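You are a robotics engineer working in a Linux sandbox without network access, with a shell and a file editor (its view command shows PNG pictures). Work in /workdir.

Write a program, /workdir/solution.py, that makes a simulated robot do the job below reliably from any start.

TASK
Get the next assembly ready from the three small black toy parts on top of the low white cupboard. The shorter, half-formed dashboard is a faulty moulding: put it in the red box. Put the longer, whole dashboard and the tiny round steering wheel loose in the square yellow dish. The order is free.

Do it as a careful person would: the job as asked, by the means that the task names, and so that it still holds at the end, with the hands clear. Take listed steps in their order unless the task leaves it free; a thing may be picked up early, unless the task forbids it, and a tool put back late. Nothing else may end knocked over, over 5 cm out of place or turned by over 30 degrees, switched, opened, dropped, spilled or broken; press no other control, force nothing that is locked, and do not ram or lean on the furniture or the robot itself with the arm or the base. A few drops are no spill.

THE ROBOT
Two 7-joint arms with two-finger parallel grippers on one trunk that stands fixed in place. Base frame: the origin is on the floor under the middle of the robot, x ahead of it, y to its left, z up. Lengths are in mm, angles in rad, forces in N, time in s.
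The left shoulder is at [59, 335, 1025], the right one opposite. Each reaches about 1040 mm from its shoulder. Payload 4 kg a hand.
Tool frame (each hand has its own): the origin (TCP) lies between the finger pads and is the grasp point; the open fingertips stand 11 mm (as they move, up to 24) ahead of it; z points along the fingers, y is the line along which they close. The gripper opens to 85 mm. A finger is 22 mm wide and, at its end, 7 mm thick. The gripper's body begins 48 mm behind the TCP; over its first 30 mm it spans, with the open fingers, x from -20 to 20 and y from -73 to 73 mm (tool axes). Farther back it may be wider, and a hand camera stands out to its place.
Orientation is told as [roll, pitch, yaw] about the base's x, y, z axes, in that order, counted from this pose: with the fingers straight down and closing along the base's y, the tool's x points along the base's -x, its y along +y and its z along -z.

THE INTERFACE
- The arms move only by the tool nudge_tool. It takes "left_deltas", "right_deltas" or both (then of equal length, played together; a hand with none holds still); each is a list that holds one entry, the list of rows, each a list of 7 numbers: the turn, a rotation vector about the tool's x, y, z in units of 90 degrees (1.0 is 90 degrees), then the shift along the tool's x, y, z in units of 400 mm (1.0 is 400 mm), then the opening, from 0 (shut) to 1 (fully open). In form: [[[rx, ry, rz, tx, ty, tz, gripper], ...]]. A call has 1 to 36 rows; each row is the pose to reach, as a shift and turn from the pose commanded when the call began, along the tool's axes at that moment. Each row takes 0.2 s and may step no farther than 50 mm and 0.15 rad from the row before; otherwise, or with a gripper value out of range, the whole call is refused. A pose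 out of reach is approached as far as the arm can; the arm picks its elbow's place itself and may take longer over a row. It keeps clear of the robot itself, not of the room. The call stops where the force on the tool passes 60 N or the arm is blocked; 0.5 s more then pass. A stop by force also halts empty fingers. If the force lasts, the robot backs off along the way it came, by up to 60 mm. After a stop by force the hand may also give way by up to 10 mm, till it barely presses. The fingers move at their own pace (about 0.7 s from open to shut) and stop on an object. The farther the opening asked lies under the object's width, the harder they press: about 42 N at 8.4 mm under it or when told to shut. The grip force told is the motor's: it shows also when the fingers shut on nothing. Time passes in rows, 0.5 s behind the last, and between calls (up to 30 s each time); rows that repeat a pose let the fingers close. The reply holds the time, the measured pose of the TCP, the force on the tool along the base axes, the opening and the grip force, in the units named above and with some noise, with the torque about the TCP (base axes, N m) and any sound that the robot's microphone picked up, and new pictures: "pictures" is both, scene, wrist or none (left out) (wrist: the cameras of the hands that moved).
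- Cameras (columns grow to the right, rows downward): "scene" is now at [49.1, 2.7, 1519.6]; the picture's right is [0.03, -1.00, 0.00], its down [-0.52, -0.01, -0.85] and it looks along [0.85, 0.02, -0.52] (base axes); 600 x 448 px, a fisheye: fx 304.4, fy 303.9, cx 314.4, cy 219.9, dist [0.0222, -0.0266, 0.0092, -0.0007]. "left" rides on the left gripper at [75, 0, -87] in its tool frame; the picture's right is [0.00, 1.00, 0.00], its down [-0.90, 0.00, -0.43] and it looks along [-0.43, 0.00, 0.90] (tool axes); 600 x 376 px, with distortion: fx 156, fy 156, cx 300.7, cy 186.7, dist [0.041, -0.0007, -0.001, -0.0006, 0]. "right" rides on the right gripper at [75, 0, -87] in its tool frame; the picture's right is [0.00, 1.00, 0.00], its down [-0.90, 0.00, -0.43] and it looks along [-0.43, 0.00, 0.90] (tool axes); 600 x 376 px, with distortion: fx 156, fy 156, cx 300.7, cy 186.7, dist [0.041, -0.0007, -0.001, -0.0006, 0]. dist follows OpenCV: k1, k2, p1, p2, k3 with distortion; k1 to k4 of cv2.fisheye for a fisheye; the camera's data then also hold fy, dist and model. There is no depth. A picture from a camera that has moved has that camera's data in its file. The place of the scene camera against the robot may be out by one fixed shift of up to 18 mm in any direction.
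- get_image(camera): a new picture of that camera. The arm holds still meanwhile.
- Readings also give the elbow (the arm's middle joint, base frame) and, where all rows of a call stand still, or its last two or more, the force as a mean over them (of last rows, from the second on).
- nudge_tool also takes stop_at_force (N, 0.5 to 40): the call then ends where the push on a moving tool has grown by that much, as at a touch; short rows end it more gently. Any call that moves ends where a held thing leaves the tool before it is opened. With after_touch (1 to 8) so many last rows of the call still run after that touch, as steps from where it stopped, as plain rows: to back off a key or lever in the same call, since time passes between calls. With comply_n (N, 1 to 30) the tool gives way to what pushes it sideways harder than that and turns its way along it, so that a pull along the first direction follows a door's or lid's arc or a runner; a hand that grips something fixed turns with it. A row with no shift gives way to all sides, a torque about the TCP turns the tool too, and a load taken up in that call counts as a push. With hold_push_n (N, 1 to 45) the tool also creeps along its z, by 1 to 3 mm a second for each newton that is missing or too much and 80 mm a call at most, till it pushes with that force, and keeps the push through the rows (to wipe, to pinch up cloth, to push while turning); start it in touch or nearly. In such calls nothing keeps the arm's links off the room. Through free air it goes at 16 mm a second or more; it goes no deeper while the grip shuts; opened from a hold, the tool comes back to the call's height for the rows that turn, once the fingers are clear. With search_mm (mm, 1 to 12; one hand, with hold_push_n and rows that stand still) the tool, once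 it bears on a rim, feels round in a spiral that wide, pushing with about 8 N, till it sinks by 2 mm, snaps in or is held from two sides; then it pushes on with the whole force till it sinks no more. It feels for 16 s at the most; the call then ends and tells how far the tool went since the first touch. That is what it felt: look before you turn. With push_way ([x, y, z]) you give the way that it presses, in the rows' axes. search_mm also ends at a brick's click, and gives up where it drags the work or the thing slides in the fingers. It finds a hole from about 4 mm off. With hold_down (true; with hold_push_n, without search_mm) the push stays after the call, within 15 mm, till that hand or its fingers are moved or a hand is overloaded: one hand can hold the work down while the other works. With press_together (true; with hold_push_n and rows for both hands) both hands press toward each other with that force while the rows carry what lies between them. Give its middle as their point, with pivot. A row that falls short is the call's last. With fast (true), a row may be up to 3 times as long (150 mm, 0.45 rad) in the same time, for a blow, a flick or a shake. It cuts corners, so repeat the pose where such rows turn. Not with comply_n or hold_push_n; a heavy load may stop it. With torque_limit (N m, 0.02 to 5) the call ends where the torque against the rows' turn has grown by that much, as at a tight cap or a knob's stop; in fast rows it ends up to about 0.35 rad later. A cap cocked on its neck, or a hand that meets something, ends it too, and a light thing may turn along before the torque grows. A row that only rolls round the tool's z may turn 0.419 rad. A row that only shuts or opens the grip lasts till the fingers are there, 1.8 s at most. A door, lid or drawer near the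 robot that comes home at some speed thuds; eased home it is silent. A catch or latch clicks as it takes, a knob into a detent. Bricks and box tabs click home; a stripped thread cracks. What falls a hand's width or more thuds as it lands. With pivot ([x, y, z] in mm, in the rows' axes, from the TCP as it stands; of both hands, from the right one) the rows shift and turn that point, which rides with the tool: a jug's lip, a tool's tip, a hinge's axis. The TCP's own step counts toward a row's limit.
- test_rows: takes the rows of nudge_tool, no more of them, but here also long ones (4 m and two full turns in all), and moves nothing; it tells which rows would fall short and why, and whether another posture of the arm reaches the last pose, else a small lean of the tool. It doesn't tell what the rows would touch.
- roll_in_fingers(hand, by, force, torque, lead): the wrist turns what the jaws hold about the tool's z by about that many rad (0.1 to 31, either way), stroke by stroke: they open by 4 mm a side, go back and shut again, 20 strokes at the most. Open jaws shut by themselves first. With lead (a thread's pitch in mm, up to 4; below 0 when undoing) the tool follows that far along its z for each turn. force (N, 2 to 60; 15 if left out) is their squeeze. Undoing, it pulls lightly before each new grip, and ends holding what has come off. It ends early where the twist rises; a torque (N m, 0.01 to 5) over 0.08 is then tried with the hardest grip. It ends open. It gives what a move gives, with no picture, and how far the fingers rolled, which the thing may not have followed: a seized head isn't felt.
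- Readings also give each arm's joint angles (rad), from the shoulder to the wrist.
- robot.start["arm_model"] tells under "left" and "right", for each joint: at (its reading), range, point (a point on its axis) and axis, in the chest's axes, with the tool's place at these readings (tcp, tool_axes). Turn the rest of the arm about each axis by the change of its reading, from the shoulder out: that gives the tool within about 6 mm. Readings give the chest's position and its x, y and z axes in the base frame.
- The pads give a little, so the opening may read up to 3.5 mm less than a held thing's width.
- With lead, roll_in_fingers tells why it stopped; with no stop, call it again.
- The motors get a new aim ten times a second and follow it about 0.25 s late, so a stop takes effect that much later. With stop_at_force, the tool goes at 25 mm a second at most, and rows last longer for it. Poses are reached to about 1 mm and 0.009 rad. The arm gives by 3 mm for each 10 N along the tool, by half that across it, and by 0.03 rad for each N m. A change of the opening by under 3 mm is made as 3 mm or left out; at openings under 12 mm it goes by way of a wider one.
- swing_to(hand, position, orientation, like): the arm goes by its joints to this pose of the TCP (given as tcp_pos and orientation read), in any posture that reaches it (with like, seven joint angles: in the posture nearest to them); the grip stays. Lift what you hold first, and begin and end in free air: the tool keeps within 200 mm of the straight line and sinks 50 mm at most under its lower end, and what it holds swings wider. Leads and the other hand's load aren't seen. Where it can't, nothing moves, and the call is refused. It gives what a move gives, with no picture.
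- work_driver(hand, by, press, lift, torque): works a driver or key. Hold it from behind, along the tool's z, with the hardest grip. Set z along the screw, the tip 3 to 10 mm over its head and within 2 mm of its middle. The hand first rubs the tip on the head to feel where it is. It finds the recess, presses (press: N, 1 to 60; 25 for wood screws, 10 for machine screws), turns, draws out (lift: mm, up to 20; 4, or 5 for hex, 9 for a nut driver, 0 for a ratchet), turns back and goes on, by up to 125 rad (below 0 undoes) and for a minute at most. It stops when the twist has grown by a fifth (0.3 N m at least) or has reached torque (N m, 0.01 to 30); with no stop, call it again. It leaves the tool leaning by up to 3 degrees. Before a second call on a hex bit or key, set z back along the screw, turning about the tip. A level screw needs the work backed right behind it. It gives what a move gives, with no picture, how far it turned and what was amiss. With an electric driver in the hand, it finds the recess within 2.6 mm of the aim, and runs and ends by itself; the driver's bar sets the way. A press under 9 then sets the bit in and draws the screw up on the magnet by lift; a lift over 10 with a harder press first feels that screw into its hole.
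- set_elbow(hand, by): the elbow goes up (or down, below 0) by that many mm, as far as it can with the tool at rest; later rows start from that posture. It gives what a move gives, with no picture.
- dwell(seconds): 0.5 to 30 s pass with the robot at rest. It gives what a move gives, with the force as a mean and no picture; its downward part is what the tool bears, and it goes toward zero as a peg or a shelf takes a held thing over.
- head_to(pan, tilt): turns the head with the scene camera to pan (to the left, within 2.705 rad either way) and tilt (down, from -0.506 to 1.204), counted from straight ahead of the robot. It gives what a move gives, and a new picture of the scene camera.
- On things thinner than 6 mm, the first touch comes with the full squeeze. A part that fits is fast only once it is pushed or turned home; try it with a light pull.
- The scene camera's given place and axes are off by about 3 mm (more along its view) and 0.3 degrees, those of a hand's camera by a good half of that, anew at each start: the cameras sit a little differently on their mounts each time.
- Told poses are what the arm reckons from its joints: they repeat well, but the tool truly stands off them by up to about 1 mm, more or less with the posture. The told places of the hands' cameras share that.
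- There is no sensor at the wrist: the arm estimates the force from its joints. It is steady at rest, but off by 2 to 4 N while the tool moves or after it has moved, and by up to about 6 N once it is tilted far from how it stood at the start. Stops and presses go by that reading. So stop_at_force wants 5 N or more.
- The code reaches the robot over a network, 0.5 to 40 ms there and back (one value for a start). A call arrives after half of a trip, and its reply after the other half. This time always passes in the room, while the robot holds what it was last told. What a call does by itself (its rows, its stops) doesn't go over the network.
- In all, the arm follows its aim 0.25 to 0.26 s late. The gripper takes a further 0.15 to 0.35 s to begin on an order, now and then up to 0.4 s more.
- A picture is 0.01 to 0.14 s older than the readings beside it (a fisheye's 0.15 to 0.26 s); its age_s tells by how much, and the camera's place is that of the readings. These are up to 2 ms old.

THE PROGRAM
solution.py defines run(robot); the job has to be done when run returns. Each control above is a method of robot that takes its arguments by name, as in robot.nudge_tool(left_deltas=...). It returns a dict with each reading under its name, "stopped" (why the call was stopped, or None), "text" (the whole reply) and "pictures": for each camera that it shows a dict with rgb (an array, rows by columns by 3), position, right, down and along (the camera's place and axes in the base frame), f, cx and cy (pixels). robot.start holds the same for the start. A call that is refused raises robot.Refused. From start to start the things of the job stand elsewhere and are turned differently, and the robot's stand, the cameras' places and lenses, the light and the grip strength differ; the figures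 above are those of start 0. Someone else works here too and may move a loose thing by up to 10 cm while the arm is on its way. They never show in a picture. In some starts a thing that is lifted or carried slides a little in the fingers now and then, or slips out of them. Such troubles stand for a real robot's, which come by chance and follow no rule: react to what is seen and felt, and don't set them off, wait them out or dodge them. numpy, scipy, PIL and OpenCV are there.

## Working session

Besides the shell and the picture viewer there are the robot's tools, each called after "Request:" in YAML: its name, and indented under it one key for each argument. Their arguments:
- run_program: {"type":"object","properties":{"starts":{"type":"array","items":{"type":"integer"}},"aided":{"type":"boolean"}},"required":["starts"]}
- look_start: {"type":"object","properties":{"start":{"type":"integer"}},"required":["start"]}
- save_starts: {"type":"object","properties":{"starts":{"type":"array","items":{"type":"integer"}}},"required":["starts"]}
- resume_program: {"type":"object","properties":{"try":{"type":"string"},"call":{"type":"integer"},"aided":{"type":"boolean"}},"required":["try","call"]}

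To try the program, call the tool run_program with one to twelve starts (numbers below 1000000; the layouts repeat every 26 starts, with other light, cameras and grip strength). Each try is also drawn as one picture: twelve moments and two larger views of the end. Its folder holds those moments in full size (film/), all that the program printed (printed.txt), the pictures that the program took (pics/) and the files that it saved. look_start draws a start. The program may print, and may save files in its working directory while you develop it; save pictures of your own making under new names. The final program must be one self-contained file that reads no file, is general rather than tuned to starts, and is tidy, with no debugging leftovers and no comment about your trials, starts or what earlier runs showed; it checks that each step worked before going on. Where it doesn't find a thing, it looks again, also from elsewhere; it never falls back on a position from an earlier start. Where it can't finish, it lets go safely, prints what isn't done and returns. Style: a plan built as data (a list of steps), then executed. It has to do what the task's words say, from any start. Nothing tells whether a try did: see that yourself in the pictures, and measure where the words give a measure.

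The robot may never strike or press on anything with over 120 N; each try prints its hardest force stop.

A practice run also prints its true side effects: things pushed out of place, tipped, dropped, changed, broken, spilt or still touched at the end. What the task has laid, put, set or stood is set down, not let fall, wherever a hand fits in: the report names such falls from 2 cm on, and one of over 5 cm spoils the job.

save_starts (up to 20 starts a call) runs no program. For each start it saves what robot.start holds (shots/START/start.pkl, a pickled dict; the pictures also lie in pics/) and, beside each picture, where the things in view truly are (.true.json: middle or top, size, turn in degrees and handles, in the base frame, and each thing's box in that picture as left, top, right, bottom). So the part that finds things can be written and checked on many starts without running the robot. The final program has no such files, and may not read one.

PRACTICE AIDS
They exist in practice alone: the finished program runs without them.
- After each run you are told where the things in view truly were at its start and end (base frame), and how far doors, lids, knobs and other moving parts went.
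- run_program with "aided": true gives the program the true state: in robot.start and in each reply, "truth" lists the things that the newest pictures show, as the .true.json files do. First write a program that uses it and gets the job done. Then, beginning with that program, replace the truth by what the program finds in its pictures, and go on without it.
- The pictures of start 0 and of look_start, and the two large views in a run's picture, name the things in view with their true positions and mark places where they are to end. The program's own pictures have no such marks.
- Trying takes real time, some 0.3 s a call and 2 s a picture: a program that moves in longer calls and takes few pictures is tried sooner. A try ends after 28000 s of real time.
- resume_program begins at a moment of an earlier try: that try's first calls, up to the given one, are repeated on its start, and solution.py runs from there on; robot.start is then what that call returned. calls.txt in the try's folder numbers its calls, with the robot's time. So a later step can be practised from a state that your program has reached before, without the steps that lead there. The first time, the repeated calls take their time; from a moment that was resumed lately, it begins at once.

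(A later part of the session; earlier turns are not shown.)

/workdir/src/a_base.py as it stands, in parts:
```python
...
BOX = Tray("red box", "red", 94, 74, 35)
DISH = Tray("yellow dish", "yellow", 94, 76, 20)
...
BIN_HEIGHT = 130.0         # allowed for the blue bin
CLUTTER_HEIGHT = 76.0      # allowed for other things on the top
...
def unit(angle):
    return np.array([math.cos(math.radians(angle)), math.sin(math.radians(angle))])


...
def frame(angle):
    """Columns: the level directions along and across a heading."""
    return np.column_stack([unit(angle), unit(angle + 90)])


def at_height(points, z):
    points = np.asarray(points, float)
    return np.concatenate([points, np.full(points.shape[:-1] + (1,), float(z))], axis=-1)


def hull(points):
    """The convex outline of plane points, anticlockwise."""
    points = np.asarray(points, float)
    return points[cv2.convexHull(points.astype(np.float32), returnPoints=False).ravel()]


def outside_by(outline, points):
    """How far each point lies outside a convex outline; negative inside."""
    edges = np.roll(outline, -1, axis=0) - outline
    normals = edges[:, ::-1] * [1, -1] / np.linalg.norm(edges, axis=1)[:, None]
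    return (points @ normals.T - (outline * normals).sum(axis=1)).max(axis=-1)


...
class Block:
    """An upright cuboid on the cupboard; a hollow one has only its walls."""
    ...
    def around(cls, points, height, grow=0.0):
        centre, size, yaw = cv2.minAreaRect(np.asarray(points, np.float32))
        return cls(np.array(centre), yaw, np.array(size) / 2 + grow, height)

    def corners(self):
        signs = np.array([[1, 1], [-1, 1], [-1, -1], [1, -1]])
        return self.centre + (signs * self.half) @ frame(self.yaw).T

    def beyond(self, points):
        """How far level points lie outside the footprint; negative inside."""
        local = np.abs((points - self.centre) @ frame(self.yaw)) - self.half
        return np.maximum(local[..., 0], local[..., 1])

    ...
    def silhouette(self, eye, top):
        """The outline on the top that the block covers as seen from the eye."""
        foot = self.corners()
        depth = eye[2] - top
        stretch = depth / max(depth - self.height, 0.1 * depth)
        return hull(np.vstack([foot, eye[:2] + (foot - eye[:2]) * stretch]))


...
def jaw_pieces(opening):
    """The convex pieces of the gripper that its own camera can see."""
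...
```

```bash
cd /workdir; cat > src/b_vision.py <<'E'


# ------------------------------------------------------------------ pictures

def disc(radius):
    return cv2.getStructuringElement(cv2.MORPH_ELLIPSE, (2 * radius + 1, 2 * radius + 1))


def grown(mask, radius):
    return cv2.dilate(mask.astype(np.uint8), disc(radius)) > 0


def opened(mask, radius):
    return cv2.morphologyEx(mask.astype(np.uint8), cv2.MORPH_OPEN, disc(radius)) > 0


def regions(mask, least):
    """The connected regions of a mask with at least so many cells, largest first."""
    _, labels, stats, _ = cv2.connectedComponentsWithStats(mask.astype(np.uint8))
    areas = stats[:, cv2.CC_STAT_AREA]
    return [labels == k for k in np.argsort(-areas) if k > 0 and areas[k] >= least]


class Picture:
    """A camera picture, with the given convex solids marked as being in the way."""

    def __init__(self, data, solids=()):
        self.data = data
        self.eye = np.asarray(data["position"], float)
        self.rgb = np.asarray(data["rgb"], np.float32)
        hidden = np.zeros(self.rgb.shape[:2], np.uint8)
        for solid in solids:
            pixels = np.round(self.project(solid)).astype(np.int32)
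            cv2.fillConvexPoly(hidden, cv2.convexHull(pixels), 1)
        self.free = ~grown(hidden, 2)

    def project(self, points):
        data, k = self.data, self.data["dist"]
        rays = points - self.eye
        x, y, z = (rays @ np.asarray(data[axis]) for axis in ("right", "down", "along"))
        if data["model"] == "fisheye":
            radius = np.maximum(np.hypot(x, y), 1e-6)
            angle = np.arctan2(radius, z)
            scale = angle * np.polyval([k[3], k[2], k[1], k[0], 1], angle ** 2) / radius
            u, v = x * scale, y * scale
        else:
            a, b = np.clip(np.stack([x, y]) / np.maximum(z, 1e-3), -4, 4)
            r2 = a * a + b * b
            scale = np.polyval([k[4], k[1], k[0], 1], r2)
            u = a * scale + 2 * k[2] * a * b + k[3] * (r2 + 2 * a * a)
            v = b * scale + k[2] * (r2 + 2 * b * b) + 2 * k[3] * a * b
        return np.stack([data["cx"] + data["f"] * u, data["cy"] + data["fy"] * v], axis=-1)

    def slope(self, point):
        """How far the line of sight to a point runs sideways for each mm that it falls."""
        return (point[:2] - self.eye[:2]) / (self.eye[2] - point[2])


class PlanView:
    """A picture redrawn onto a level plane, in colours relative to the white top."""

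    def __init__(self, picture, low, high, z, step=1.0):
        self.picture, self.z, self.step = picture, z, step
        self.xy = np.stack(np.meshgrid(np.arange(low[0], high[0], step),
                                       np.arange(low[1], high[1], step)), axis=-1)
        pixels = picture.project(at_height(self.xy, z)).astype(np.float32)
        rgb = cv2.remap(picture.rgb, pixels, None, cv2.INTER_CUBIC,
                        borderMode=cv2.BORDER_REPLICATE)
        self.seen = cv2.remap(picture.free.astype(np.uint8), pixels, None, cv2.INTER_NEAREST) > 0
        white = np.ones(3)
        if self.seen.any():
            shown = rgb[self.seen]
            paleness = shown.min(axis=1)
            white = np.median(shown[paleness >= np.percentile(paleness, 75)], axis=0)
        rgb = cv2.GaussianBlur(rgb / np.maximum(white, 1).astype(np.float32), (0, 0), 0.6)
        self.red, self.green, self.blue = cv2.split(rgb)

    def covered_by(self, outline):
        mask = np.zeros(self.seen.shape, np.uint8)
        cells = np.round((outline - self.xy[0, 0]) / self.step).astype(np.int32)
        return cv2.fillConvexPoly(mask, cells, 1) > 0

    def coloured(self, colour):
        r, g, b = self.red, self.green, self.blue
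        rule = {"red": lambda: (r - g > 0.15) & (r - g > 0.6 * (r - b)),
                "yellow": lambda: (g - b > 0.14) & (r - b > 0.18) & (g > 0.6 * r),
                "blue": lambda: (b - r > 0.17) & (b > 1.6 * r),
                "white": lambda: (np.minimum(r, b) > 0.68) & (np.abs(g - r) < 0.08)
                & (np.abs(g - b) < 0.08)}
        return rule[colour]() & self.seen


def find_cupboard(picture, top):
    """The rough outline of the white top round the trays, from the head's picture."""
    view = PlanView(picture, (400, -750), (1200, 600), top, step=3.0)
    trays = opened(view.coloured("red") | (view.coloured("yellow") & (view.blue < 0.5 * view.red)), 2)
    tops = regions(opened(view.coloured("white"), 3), 8000)
    if not tops or not trays.any():
        return None
    best = max(tops, key=lambda region: np.count_nonzero(grown(trays, 6) & region))
    return Block.around(view.xy[best], 0.0)


def map_top(views):
    """The top's outline, and blocks round whatever hides it in all the views."""
    xy = views[0].xy
    bare = np.any([opened(view.coloured("white"), 3) for view in views], axis=0)
    tops = regions(opened(bare, 5), 60000)
    if not tops:
        return None, []
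    outline = Block.around(xy[tops[0]], 0.0)
    seen = np.any([view.seen for view in views], axis=0)
    blue = np.any([view.coloured("blue") for view in views], axis=0)
    trays = np.any([opened(view.coloured("red") | (view.coloured("yellow")
                                                   & (view.blue < 0.55 * view.red)), 4)
                    for view in views], axis=0)
    taken = opened(seen & ~bare & ~grown(trays, 6) & (outline.beyond(xy) < -8), 6)
    return outline, [
        Block.around(xy[region], BIN_HEIGHT if blue[region].mean() > 0.5 else CLUTTER_HEIGHT, 4.0)
        for region in regions(taken, 2000)]


def find_tray(view, tray, earlier):
    """Fit the tray's known shape to the edge of its colour; None if too little shows."""
    deep = view.blue < 0.55 * view.red
    pieces = [piece for piece in regions(opened(view.coloured(tray.colour), 1), 120)
              if deep[piece].mean() > 0.4]
    if not pieces:
        return None
    middle = view.xy[pieces[0]].mean(axis=0)
    mask = np.any([piece for piece in pieces
                   if np.linalg.norm(view.xy[piece].mean(axis=0) - middle) < 110], axis=0)
    border = mask & grown(~mask, 1)
    outline = hull(view.xy[border])
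    edge = view.xy[border & ~grown(~view.seen, 3)]
    edge = edge[outside_by(outline, edge) > -2.0][::2]
    if len(edge) < 45:
        return None

    def block(guess):
        return Block(guess[:2], guess[2], np.array([tray.length, tray.width]) / 2, tray.height, True)

    def misfit(guess):
        return outside_by(block(guess).silhouette(view.picture.eye, view.z), edge)

    rough = outline.mean(axis=0) - view.picture.slope(at_height(middle, view.z)) * tray.height / 2
    guesses = [np.append(rough, yaw) for yaw in (0.0, 45.0, 90.0, 135.0)]
    if earlier is not None:
        guesses.append(np.append(earlier.centre, earlier.yaw))
    fits = [least_squares(misfit, guess, loss="soft_l1", max_nfev=40) for guess in guesses]

    def cost(fit):
        turned = earlier is not None and abs(math.sin(math.radians(fit.x[2] - earlier.yaw))) > 0.5
        return fit.cost / len(edge) + 0.3 * turned

    best = min(fits, key=cost)
    close = np.abs(best.fun) < 2.5
    firmness = np.linalg.svd(best.jac[close], compute_uv=False)[-1] if close.sum() > 3 else 0.0
    return block(best.x) if close.mean() > 0.75 and firmness > 1.5 else None


@dataclass(frozen=True, eq=False)
class Sighting:
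    """A part as seen from above."""
    centre: np.ndarray
    outline: np.ndarray
    cells: np.ndarray
    length: float
    back: float        # heading of the outward normal of its long straight side
    vagueness: float   # grows with the camera's distance and slant


def straight_side(cells):
    """The heading toward the side along which the shape is fullest: a dashboard's wall."""
    headings = np.arange(0.0, 360.0, 2.0)
    reach = cells @ np.array([unit(heading) for heading in headings]).T
    depth = np.percentile(reach, 98, axis=0) - reach
    return headings[np.argmax(np.clip(1 - depth / 7.0, 0, 1).sum(axis=0))]


def find_parts(view, region, trays):
    """Small dark shapes that show in full within the region."""
    background = cv2.morphologyEx(view.red, cv2.MORPH_CLOSE, np.ones((45, 45), np.uint8))
    darkness = 1 - view.red / np.maximum(background, 0.05)
    neutral = view.red - view.blue < np.maximum(0.5 * view.red, 0.03)
    surface = view.coloured("red") | view.coloured("yellow") | (darkness < 0.3)
    found = []
    for blob in regions((darkness > 0.25) & neutral & view.seen, 20):
        peak = np.percentile(darkness[blob], 95)
        if peak < 0.4 or not region[blob].mean() > 0.9:
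            continue
        body = blob & (darkness > 0.55 * peak)
        if not view.seen[grown(body, 2)].all():
            continue
        if surface[grown(body, 6) & ~grown(body, 3) & view.seen].mean() < 0.7:
            continue
        cells = view.xy[body]
        centre = cells.mean(axis=0)
        slope = view.picture.slope(at_height(centre, view.z))
        back = straight_side(cells)
        length, width = np.ptp(cells @ frame(back + 90), axis=0) + view.step
        length -= 7 * abs(slope @ unit(back + 90))
        if width < 6 or np.linalg.norm(slope) > 1.3:
            continue
        vagueness = (view.picture.eye[2] - view.z) * (1 + 2 * np.linalg.norm(slope))
        found.append(Sighting(centre, hull(cells), cells, length, back, vagueness))
    return found
E
cat > t_vis.py <<'E'
import pickle,cv2,numpy as np,sys,glob,time
exec(open('src/a_base.py').read()+open('src/b_vision.py').read())
def pic(o,h='right'):
    R=Rotation.from_euler('xyz',o[h+'_orientation']).as_matrix()*[-1,1,-1]
    return Picture(o['pictures'][h],[pc@R.T+o[h+'_tcp_pos'] for pc in jaw_pieces(round(o[h+'_grip_width']))])
out=[]
for s in (8,12,19,25):
    O=[pickle.load(open(f,'rb')) for f in sorted(glob.glob(f'runs/009_start{s}/obs*.pkl'))]
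    T={t['name']:t for o in O for t in o['truth']}
    c=find_cupboard(Picture(pickle.load(open(f'runs/009_start{s}/scene.pkl','rb'))['pictures']['scene']),800)
    print(s,'cupboard',c.centre.round(),c.half.round(),round(c.yaw))
    lo,hi=c.corners().min(0)-80,c.corners().max(0)+80
    V=[PlanView(pic(o),lo,hi,800) for o in O]
    outline,cl=map_top(V[:4]); print('  outline',outline.centre.round(),outline.half.round(),round(outline.yaw),[(b.centre.round().tolist(),b.half.round().tolist(),round(b.yaw),b.height) for b in cl])
    im=(np.clip(np.dstack([V[3].blue,V[3].green,V[3].red]),0,1.2)*200).astype(np.uint8)
    for b in cl+[outline]: cv2.polylines(im,[(b.corners()-lo).astype(np.int32)],True,(0,255,0),2)
    for n in ('parts bin','tape dispenser'):
        if n in T: t=T[n]; b=Block(np.array(t['centre'][:2]),t['yaw'],np.array(t['size'][:2])/2,0); cv2.polylines(im,[(b.corners()-lo).astype(np.int32)],True,(0,0,255),1)
    out.append(cv2.resize(im.transpose(1,0,2)[::-1,::-1],(700,430)))
    for i,v in enumerate(V):
        line=f'  {i}'; t0=time.time()
        for tray,n in ((BOX,'red reject box'),(DISH,'yellow weighing dish')):
            b=find_tray(v,tray,None); t=T[n]
            line+=f' {tray.colour[0]}:'+('None' if b is None else f"{(b.centre-t['centre'][:2]).round(1)} {(b.yaw-t['yaw']+90)%180-90:.0f}")
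        v6=PlanView(v.picture,lo,hi,806)
        reg=outline.beyond(v6.xy)<-10
        for b in cl: reg&=~v6.covered_by(b.silhouette(v.picture.eye,800))
        for p in find_parts(v6,reg,[]):
            n=min(T,key=lambda n:np.linalg.norm(p.centre-T[n]['centre'][:2])); e=p.centre-T[n]['centre'][:2]
            line+=f" | {n[:4] if np.linalg.norm(e)<15 else '??'+str(p.centre.round())} {e.round().astype(int)} L{p.length:.0f} b{p.back:.0f} v{p.vagueness:.0f}"
        print(line)
cv2.imwrite('view/a.png',np.vstack([np.hstack(out[:2]),np.hstack(out[2:])]))
E
time python3 t_vis.py
```

```text
8 cupboard [736. -43.] [401. 215.] 90
  outline [735. -61.] [212. 403.] 0 [([774.0, -340.0], [171.0, 120.0], 0, 130.0), ([855.0, 236.0], [49.0, 101.0], 9, 76.0)]
  0 r:[ 6.2 -2. ] 0 y:[2.5 1.2] -0 | ??[614.  77.] [  3 -35] L106 b330 v702 | ??[ 702. -136.] [-31 -40] L89 b30 v527 | bare [7 0] L54 b2 v460 | half [5 3] L32 b96 v724 | toy  [3 0] L9 b202 v545 | ??[765. -43.] [32 53] L30 b120 v684 | ??[573. 100.] [-38 -12] L5 b226 v747
  1 r:[ 4.2 -5.2] -0 y:[ 3.1 -2.6] 0 | bare [ 7 -1] L51 b2 v686 | half [4 2] L34 b90 v647 | ??[717. -67.] [-16  29] L98 b120 v755 | toy  [ 2 -4] L9 b316 v551 | ??[603. 163.] [-8 51] L22 b150 v394 | ??[ 813. -133.] [ 80 -37] L12 b300 v977
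  2 r:[ 1.7 -4.7] -0 y:None | toy  [ 0 -3] L8 b90 v606
  3 r:[ 1.5 -2.7] 0 y:[-0.3  1.1] 0 | half [3 4] L35 b90 v608 | ??[750. -44.] [17 52] L34 b120 v460
  4 r:[ 5.2 -4.3] 0 y:[2.6 0.3] -0 | bare [ 6 -1] L52 b358 v383 | ??[ 698. -118.] [-35 -22] L83 b212 v537 | ??[598.  68.] [-13 -44] L84 b238 v378 | half [5 2] L35 b96 v539 | toy  [ 2 -3] L12 b180 v260 | ??[572.  98.] [-39 -14] L12 b6 v436 | ??[602. 150.] [-9 38] L16 b146 v541 | ??[585. 120.] [-26   8] L7 b130 v479
  5 r:[ 1.9 -4.4] -1 y:[ 0.4 -0.3] -0 | half [3 2] L33 b90 v266 | ??[744. -52.] [11 44] L35 b120 v368
  6 r:[ 4.3 -3.1] 0 y:[1.9 1.1] -0 | ??[619.  79.] [  8 -33] L109 b330 v522 | ??[ 697. -131.] [-36 -35] L86 b28 v412 | bare [6 0] L55 b358 v269 | half [4 3] L32 b96 v530 | toy  [ 2 -1] L10 b0 v368
  7 r:[ 1.8 -2.5] 0 y:[0.4 1.5] -0 | ??[617.  78.] [  6 -34] L112 b330 v633 | half [3 5] L34 b90 v495 | ??[ 752. -144.] [ 19 -48] L63 b120 v326 | toy  [-1  0] L8 b0 v534 | ??[754. -40.] [21 56] L25 b120 v372
  8 r:[ 3.2 -6.8] -0 y:[ 2.7 -2.3] -0 | bare [ 6 -2] L52 b0 v559 | half [4 2] L36 b90 v530 | ??[709. -75.] [-24  21] L105 b120 v632
12 cupboard [837. -51.] [213. 398.] 1
  outline [829. -61.] [397. 209.] 90 [([873.0, -336.0], [118.0, 160.0], 90, 130.0), ([951.0, 228.0], [49.0, 98.0], 9, 76.0)]
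  0 r:[-0.1 -2.7] 2 y:None | bare [ 3 -2] L52 b358 v454 | ??[793. 129.] [-17 -48] L95 b242 v844 | half [-1 -1] L31 b90 v710 | ??[774. 184.] [-36   7] L32 b150 v938 | toy  [ 1 -8] L7 b322 v1097
  1 r:[-0.  -1.4] -1 y:[-0.1 -4.1] 0 | bare [3 3] L49 b2 v677 | ??[793. 135.] [-17 -42] L92 b62 v517 | half [-2  4] L32 b90 v640 | ??[847. -47.] [-50   2] L77 b176 v765 | toy  [ 1 -4] L7 b148 v667
  2 r:[ 2.8 -1.6] -1 y:[ 1.3 -2.8] -1 | ??[793. 137.] [-17 -40] L94 b242 v489 | half [1 3] L32 b86 v524 | ??[783. 206.] [-27  29] L54 b154 v597 | ??[851. -42.] [-46   7] L74 b178 v633 | toy  [ 2 -4] L7 b20 v718
  3 r:None y:None | ??[817. 139.] [  7 -38] L104 b244 v827 | half [3 0] L33 b90 v601 | ??[865. -49.] [-32   0] L35 b182 v458 | toy  [ 3 -6] L5 b210 v1078 | ??[864.  -5.] [ 32 -32] L21 b90 v542
  4 r:[-0.7  0.2] -2 y:[-2.  -2.4] -0 | bare [4 6] L49 b0 v724 | ??[785. 149.] [-25 -28] L90 b242 v405 | half [-2  8] L35 b86 v624 | ??[846. -43.] [-51   6] L76 b178 v769 | toy  [ 1 -4] L8 b150 v450
  5 r:[-3.3 -1.1] -1 y:None | ??[812. 138.] [  2 -39] L100 b242 v462 | half [2 1] L32 b90 v267 | toy  [ 2 -6] L6 b334 v712 | ??[787. 204.] [-23  27] L12 b304 v596 | ??[780. 193.] [-30  16] L5 b252 v577
  6 r:[ 0.6 -3.4] 1 y:None | ??[867. -88.] [-30 -39] L67 b276 v521 | bare [ 5 -1] L54 b358 v270 | ??[792. 129.] [-18 -48] L96 b242 v646 | half [-1  0] L30 b90 v519 | ??[774. 185.] [-36   8] L23 b154 v742
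  7 r:[-1.6 -3.5] -0 y:None | ??[823. 139.] [ 13 -38] L105 b242 v634 | half [3 0] L34 b90 v409 | ??[905. -98.] [  8 -49] L60 b86 v353
  8 r:[0.2 0.9] -1 y:[ 0.3 -3.4] 0 | ??[795. 135.] [-15 -42] L90 b62 v313 | half [-1  6] L33 b86 v481 | ??[849. -50.] [-48  -1] L84 b178 v639 | ??[784. 205.] [-26  28] L25 b154 v378 | toy  [ 1 -5] L7 b304 v496
19 cupboard [ 812. -160.] [398. 214.] 90
  outline [ 832. -158.] [399. 209.] 90 [([876.0, -433.0], [120.0, 160.0], 90, 130.0), ([956.0, 135.0], [48.0, 98.0], 9, 76.0)]
  0 r:None y:[3.7 0.3] -0 | bare [6 2] L52 b2 v457 | ??[777.   3.] [ 14 -38] L101 b290 v776 | half [3 4] L33 b94 v716 | toy  [4 0] L7 b154 v932 | ??[ 907. -155.] [-52  10] L34 b194 v751
  1 r:[1.9 0. ] -1 y:[2.5 1. ] -0 | bare [6 4] L52 b0 v677 | half [2 6] L34 b86 v638 | ??[ 930. -159.] [-29   6] L90 b194 v901 | toy  [3 0] L7 b244 v636
  2 r:[1.2 1.3] 0 y:[1.8 1.3] 0 | half [2 7] L34 b86 v524 | ??[781.   5.] [ 18 -36] L95 b112 v426 | ??[ 915. -174.] [-44  -9] L87 b192 v772 | ??[ 971. -122.] [12 43] L66 b102 v819 | toy  [3 1] L8 b124 v601 | ??[722.  51.] [-41  10] L8 b342 v466
  3 r:[3.5 1.1] 0 y:[3.2 0.6] -0 | half [4 6] L35 b90 v606 | ??[782.   1.] [ 19 -40] L96 b292 v758 | toy  [3 1] L6 b334 v843 | ??[ 999. -112.] [40 53] L34 b104 v684
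  4 r:[ 3.8 -0.8] -1 y:[3.1 0.8] -0 | half [4 7] L35 b88 v418 | ??[ 932. -148.] [-27  17] L60 b192 v650 | toy  [3 0] L10 b248 v318
  5 r:[1.1 1. ] -0 y:[1.9 1.1] 0 | ??[782.   4.] [ 19 -37] L98 b292 v395 | ??[ 926. -160.] [-33   5] L81 b194 v494 | half [3 5] L34 b92 v263 | toy  [2 1] L7 b332 v488
  6 r:[2.6 0.4] -1 y:[3.2 0.9] -0 | ??[778.   1.] [ 15 -40] L102 b292 v576 | bare [6 4] L56 b0 v268 | half [2 5] L32 b94 v523 | ??[ 913. -180.] [-46 -15] L80 b192 v608 | toy  [3 2] L7 b304 v734
  7 r:[4.2 1. ] -0 y:[3.2 0.9] -0 | half [4 6] L36 b90 v456 | ??[785.   1.] [ 22 -40] L99 b292 v622 | toy  [3 2] L8 b342 v681
  8 r:[1.8 0.8] -1 y:[1.5 1. ] -0 | bare [5 5] L52 b358 v598 | half [1 8] L35 b86 v481 | ??[ 927. -159.] [-32   6] L83 b194 v745 | toy  [3 0] L8 b118 v438
25 cupboard [ 730. -158.] [400. 213.] 90
  outline [ 732. -156.] [396. 210.] 90 [([777.0, -429.0], [119.0, 160.0], 90, 130.0), ([854.0, 135.0], [47.0, 100.0], 9, 76.0)]
  0 r:None y:[ 5.2 -0. ] 1 | ??[ 757. -278.] [-22 -33] L102 b50 v655 | bare [8 3] L52 b2 v461 | half [3 4] L31 b96 v719 | ??[702. 145.] [ -2 -45] L94 b262 v1063 | toy  [3 0] L6 b180 v772
  1 r:[1.4 4.1] -0 y:[0.6 1. ] 0 | bare [7 6] L49 b0 v676 | ??[700. 149.] [ -4 -41] L96 b264 v638 | half [2 8] L32 b90 v637 | ??[ 747. -206.] [-32  39] L73 b138 v854 | toy  [2 1] L8 b14 v619
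  2 r:[1.4 3.5] -1 y:[3.4 1.3] -1 | ??[704. 148.] [  0 -42] L95 b264 v664 | toy  [3 1] L11 b34 v324 | ??[ 772. -189.] [-7 56] L15 b46 v631
  3 r:[1.2 1.4] 0 y:[ 2.9 -1.1] -1 | ??[708. 145.] [  4 -45] L97 b262 v1032 | half [4 4] L33 b94 v603 | toy  [2 0] L7 b16 v665 | ??[ 843. -252.] [64 -7] L19 b322 v517
  4 r:[0.  3.9] -1 y:[ 3.7 -1. ] 0 | ??[704. 145.] [  0 -45] L97 b264 v599 | half [3 6] L34 b94 v276 | toy  [2 0] L11 b168 v260
  5 r:[1.6 3.6] -0 y:[ 3.4 -1. ] 1 | ??[705. 145.] [  1 -45] L98 b264 v667 | half [4 5] L32 b90 v267 | toy  [2 0] L11 b216 v316
  6 r:[1.4 0.7] 1 y:[2.4 0. ] -1 | bare [6 3] L53 b0 v271 | half [1 4] L30 b90 v522 | toy  [2 0] L7 b166 v572
  7 r:[0.9 0.6] -0 y:None | half [2 7] L34 b270 v582 | toy  [ 2 -2] L6 b224 v636 | ??[ 774. -188.] [-5 57] L28 b46 v338
  8 r:[1.4 5.1] 1 y:[ 1.5 -0.1] -0 | half [ 2 13] L34 b86 v703 | toy  [1 2] L6 b18 v657 | ??[672. 215.] [-32  25] L13 b180 v301
real	0m10.497s
user	0m10.587s
sys	0m0.935s
```

View /workdir/view/a.png

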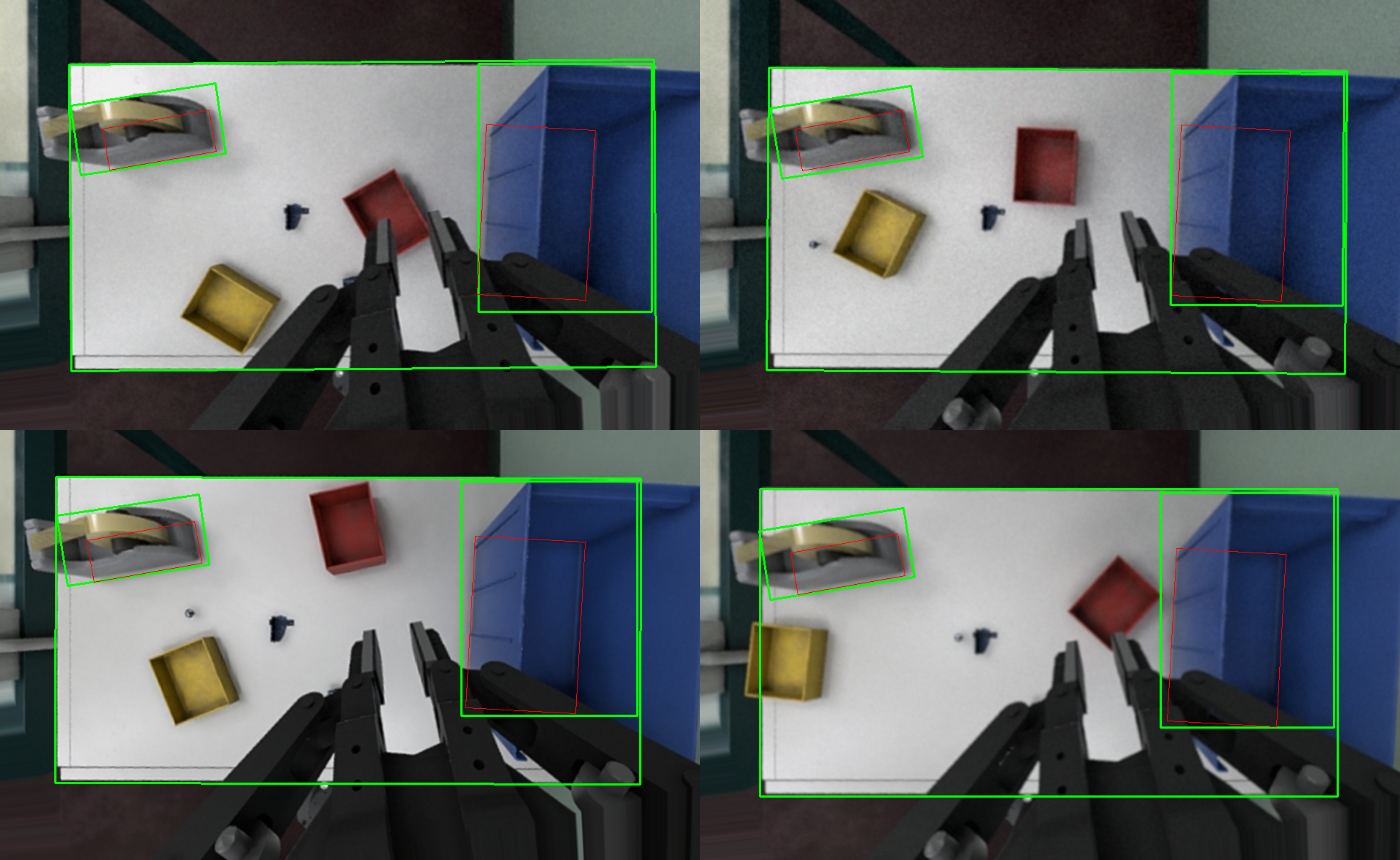

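```bash
cd /workdir && ls && cat src/a_base.py
```

```text
geo.py
lib_exp.py
mont.py
mont2.py
pics
runs
shots
solution.py
src
start0
summ.py
t_mask.py
t_vis.py
view
zoom.py
"""Sort three black toy parts on the cupboard into the red box and the yellow dish.

The head camera finds the cupboard; the hand cameras map its top and measure each
part and tray again just before the fingers go down. Grips, releases and the ways
between them are chosen by reach and by clearance in that map.

Lengths are in mm and angles in degrees. A pose is the vector
[x, y, z, spin, tilt_x, tilt_y]: the TCP, the heading of the hand camera's side, and
the level direction in which the fingers lean, as long as the angle of that lean.
"""
import itertools
import math
from dataclasses import dataclass, replace
from functools import lru_cache

import cv2
import numpy as np
from scipy.optimize import least_squares
from scipy.spatial.transform import Rotation


# ------------------------------------------------------------------ the job

@dataclass(frozen=True)
class Part:
    name: str
    shortest: float
    longest: float
    height: float


@dataclass(frozen=True)
class Tray:
    name: str
    colour: str
    length: float
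    width: float
    height: float


@dataclass(frozen=True)
class Step:
    part: Part
    tray: Tray


WHEEL = Part("steering wheel", 6, 19, 10)
HALF = Part("half-formed dashboard", 26, 43, 16)
WHOLE = Part("whole dashboard", 45, 66, 16)
BOX = Tray("red box", "red", 94, 74, 35)
DISH = Tray("yellow dish", "yellow", 94, 76, 20)

PLAN = [Step(WHEEL, DISH), Step(WHOLE, DISH), Step(HALF, BOX)]

PARTS = (WHEEL, HALF, WHOLE)
TRAYS = (BOX, DISH)
WALL = 2.0                 # thickness of a tray's walls and floor
CUPBOARD_HEIGHT = 800.0    # nominal; the fingers feel for the true height
BIN_HEIGHT = 130.0         # allowed for the blue bin
CLUTTER_HEIGHT = 76.0      # allowed for other things on the top
CARRY_HEIGHT = 45.0        # of the hand's lowest point: just over a tray's rim
TOUCH_FORCE = 6.0
ROUNDS = 3
TRIES_PER_ROUND = 4


class Setback(Exception):
    """Something did not go as planned; the step may be tried again."""


# ------------------------------------------------------------------ geometry

def unit(angle):
    return np.array([math.cos(math.radians(angle)), math.sin(math.radians(angle))])


def bearing(vector):
    return math.degrees(math.atan2(vector[1], vector[0]))


def frame(angle):
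    """Columns: the level directions along and across a heading."""
    return np.column_stack([unit(angle), unit(angle + 90)])


def at_height(points, z):
    points = np.asarray(points, float)
    return np.concatenate([points, np.full(points.shape[:-1] + (1,), float(z))], axis=-1)


def hull(points):
    """The convex outline of plane points, anticlockwise."""
    points = np.asarray(points, float)
    return points[cv2.convexHull(points.astype(np.float32), returnPoints=False).ravel()]


def outside_by(outline, points):
    """How far each point lies outside a convex outline; negative inside."""
    edges = np.roll(outline, -1, axis=0) - outline
    normals = edges[:, ::-1] * [1, -1] / np.linalg.norm(edges, axis=1)[:, None]
    return (points @ normals.T - (outline * normals).sum(axis=1)).max(axis=-1)


def along_outline(corners, spacing):
    """Points round a polygon, no farther apart than the spacing."""
    corners = np.asarray(corners, float)
    return np.vstack([
        np.linspace(a, b, max(1, math.ceil(np.linalg.norm(b - a) / spacing)), endpoint=False)
        for a, b in zip(corners, np.roll(corners, -1, axis=0))])


def make_pose(position, spin, lean=0.0, roll=0.0):
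    """Lean tips the fingers toward the camera's side; roll tips them toward one jaw."""
    return np.array([*position, spin, *(frame(spin) @ [lean, roll])], float)


def axes(pose):
    """The tool's x, y and z as columns, for one pose or for many."""
    pose = np.asarray(pose)
    zero = np.zeros_like(pose[..., 3])
    lean = Rotation.from_rotvec(np.stack([pose[..., 5], -pose[..., 4], zero], -1), degrees=True)
    spin = Rotation.from_rotvec(np.stack([zero, zero, pose[..., 3]], -1), degrees=True)
    return (lean * spin).as_matrix() * [1, -1, -1]


def to_base(pose, points):
    """Tool points in the base frame, for one pose or for many."""
    return points @ np.swapaxes(axes(pose), -1, -2) + pose[..., None, :3]


def to_tool(pose, points):
    return (points - pose[:3]) @ axes(pose)


def lifted(pose, by):
    return pose + [0, 0, by, 0, 0, 0]


def between(start, goal, step, turn):
    """Evenly spaced poses after the start, up to the goal."""
    change = goal - start
    angle = abs(change[3]) + np.linalg.norm(change[4:])
    count = max(1, math.ceil(max(np.linalg.norm(change[:3]) / step, angle / turn)))
    return np.linspace(start, goal, count + 1)[1:]


@dataclass(frozen=True, eq=False)
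class Block:
    """An upright cuboid on the cupboard; a hollow one has only its walls."""
    centre: np.ndarray
    yaw: float
    half: np.ndarray
    height: float
    hollow: bool = False

    @classmethod
    def around(cls, points, height, grow=0.0):
        centre, size, yaw = cv2.minAreaRect(np.asarray(points, np.float32))
        return cls(np.array(centre), yaw, np.array(size) / 2 + grow, height)

    def corners(self):
        signs = np.array([[1, 1], [-1, 1], [-1, -1], [1, -1]])
        return self.centre + (signs * self.half) @ frame(self.yaw).T

    def beyond(self, points):
        """How far level points lie outside the footprint; negative inside."""
        local = np.abs((points - self.centre) @ frame(self.yaw)) - self.half
        return np.maximum(local[..., 0], local[..., 1])

    def distance(self, points, top):
        aside = self.beyond(points[..., :2])
        if self.hollow:
            aside = np.abs(aside + WALL / 2) - WALL / 2
        above = points[..., 2] - top - self.height
        inside = np.minimum(np.maximum(aside, above), 0)
        return np.hypot(np.maximum(aside, 0), np.maximum(above, 0)) + inside

    def silhouette(self, eye, top):
        """The outline on the top that the block covers as seen from the eye."""
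        foot = self.corners()
        depth = eye[2] - top
        stretch = depth / max(depth - self.height, 0.1 * depth)
        return hull(np.vstack([foot, eye[:2] + (foot - eye[:2]) * stretch]))


# ------------------------------------------------------------------ the hand's shape

FULL_OPENING = 85.0
PAD_HALF_WIDTH = 11.0
PAD_THICKNESS = 7.5
CAMERA_IN_TOOL = np.array([75.0, 0.0, -87.0])


def tip_reach(opening):
    """How far the fingertips stand ahead of the TCP: the fingers swing on links."""
    return math.sqrt(57.5 ** 2 - (opening / 2 - 5.7) ** 2) - 33.2


def slab(x_from, x_to, outline, spacing):
    """Points on a solid with this outline in the tool's y and z."""
    rim = along_outline(outline, spacing)
    levels = np.linspace(x_from, x_to, math.ceil((x_to - x_from) / spacing) + 1)
    return np.vstack([np.column_stack([np.full(len(rim), x), rim]) for x in levels])


def link(a, b, radius):
    """The outline of a bar between two pins."""
    ring = radius * np.array([unit(angle) for angle in range(0, 360, 60)])
    return hull(np.vstack([ring + a, ring + b]))


def box_outline(half_y, z_from, z_to):
    return [(-half_y, z_from), (half_y, z_from), (half_y, z_to), (-half_y, z_to)]


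@lru_cache(maxsize=None)
def jaw_pieces(opening):
    """The convex pieces of the gripper that its own camera can see."""
    gap, tip = opening / 2, tip_reach(opening)
    crank = np.array([30.6, -83.5]) + 31.8 * unit(38.5 - 46 * opening / FULL_OPENING)
    back = gap + PAD_THICKNESS
    finger = [
        slab(-PAD_HALF_WIDTH, PAD_HALF_WIDTH,
             [(gap, tip), (back, tip), (back, tip - 38), (gap, tip - 38)], 5.5),
        slab(-8, 8, [(back, tip - 9), (back + 5, tip - 15), (back + 7, tip - 36),
                     (back, tip - 36)], 8),
        slab(-14, 14, [(gap + 1, tip - 37), (gap + 14, tip - 35), (gap + 31, tip - 46),
                       (gap + 29, tip - 56), (gap + 1, tip - 52)], 10),
        slab(-12, 12, link((gap + 25.5, tip - 51), crank, 7), 12),
        slab(-20, 20, link((back, tip - 44.5), (13.2, -77.5), 7), 14),
        slab(-14, 14, link(crank, (30.6, -83.5), 8), 14)]
    palm = slab(-30, 30, box_outline(37, -88, -60), 15)
    return finger + [piece * [1, -1, 1] for piece in finger] + [palm]


@lru_cache(maxsize=None)
def hand_points(opening):
    """Points on the whole hand with its wrist and cameras, for a whole-number opening."""
    return np.vstack(jaw_pieces(opening) + [
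        slab(-39, 39, box_outline(40, -150, -82), 20),
        slab(-47, 47, box_outline(47, -260, -150), 25),
        slab(47, 85, box_outline(48, -190, -140), 20),
        slab(50, 105, box_outline(24, -135, -74), 16)])
```

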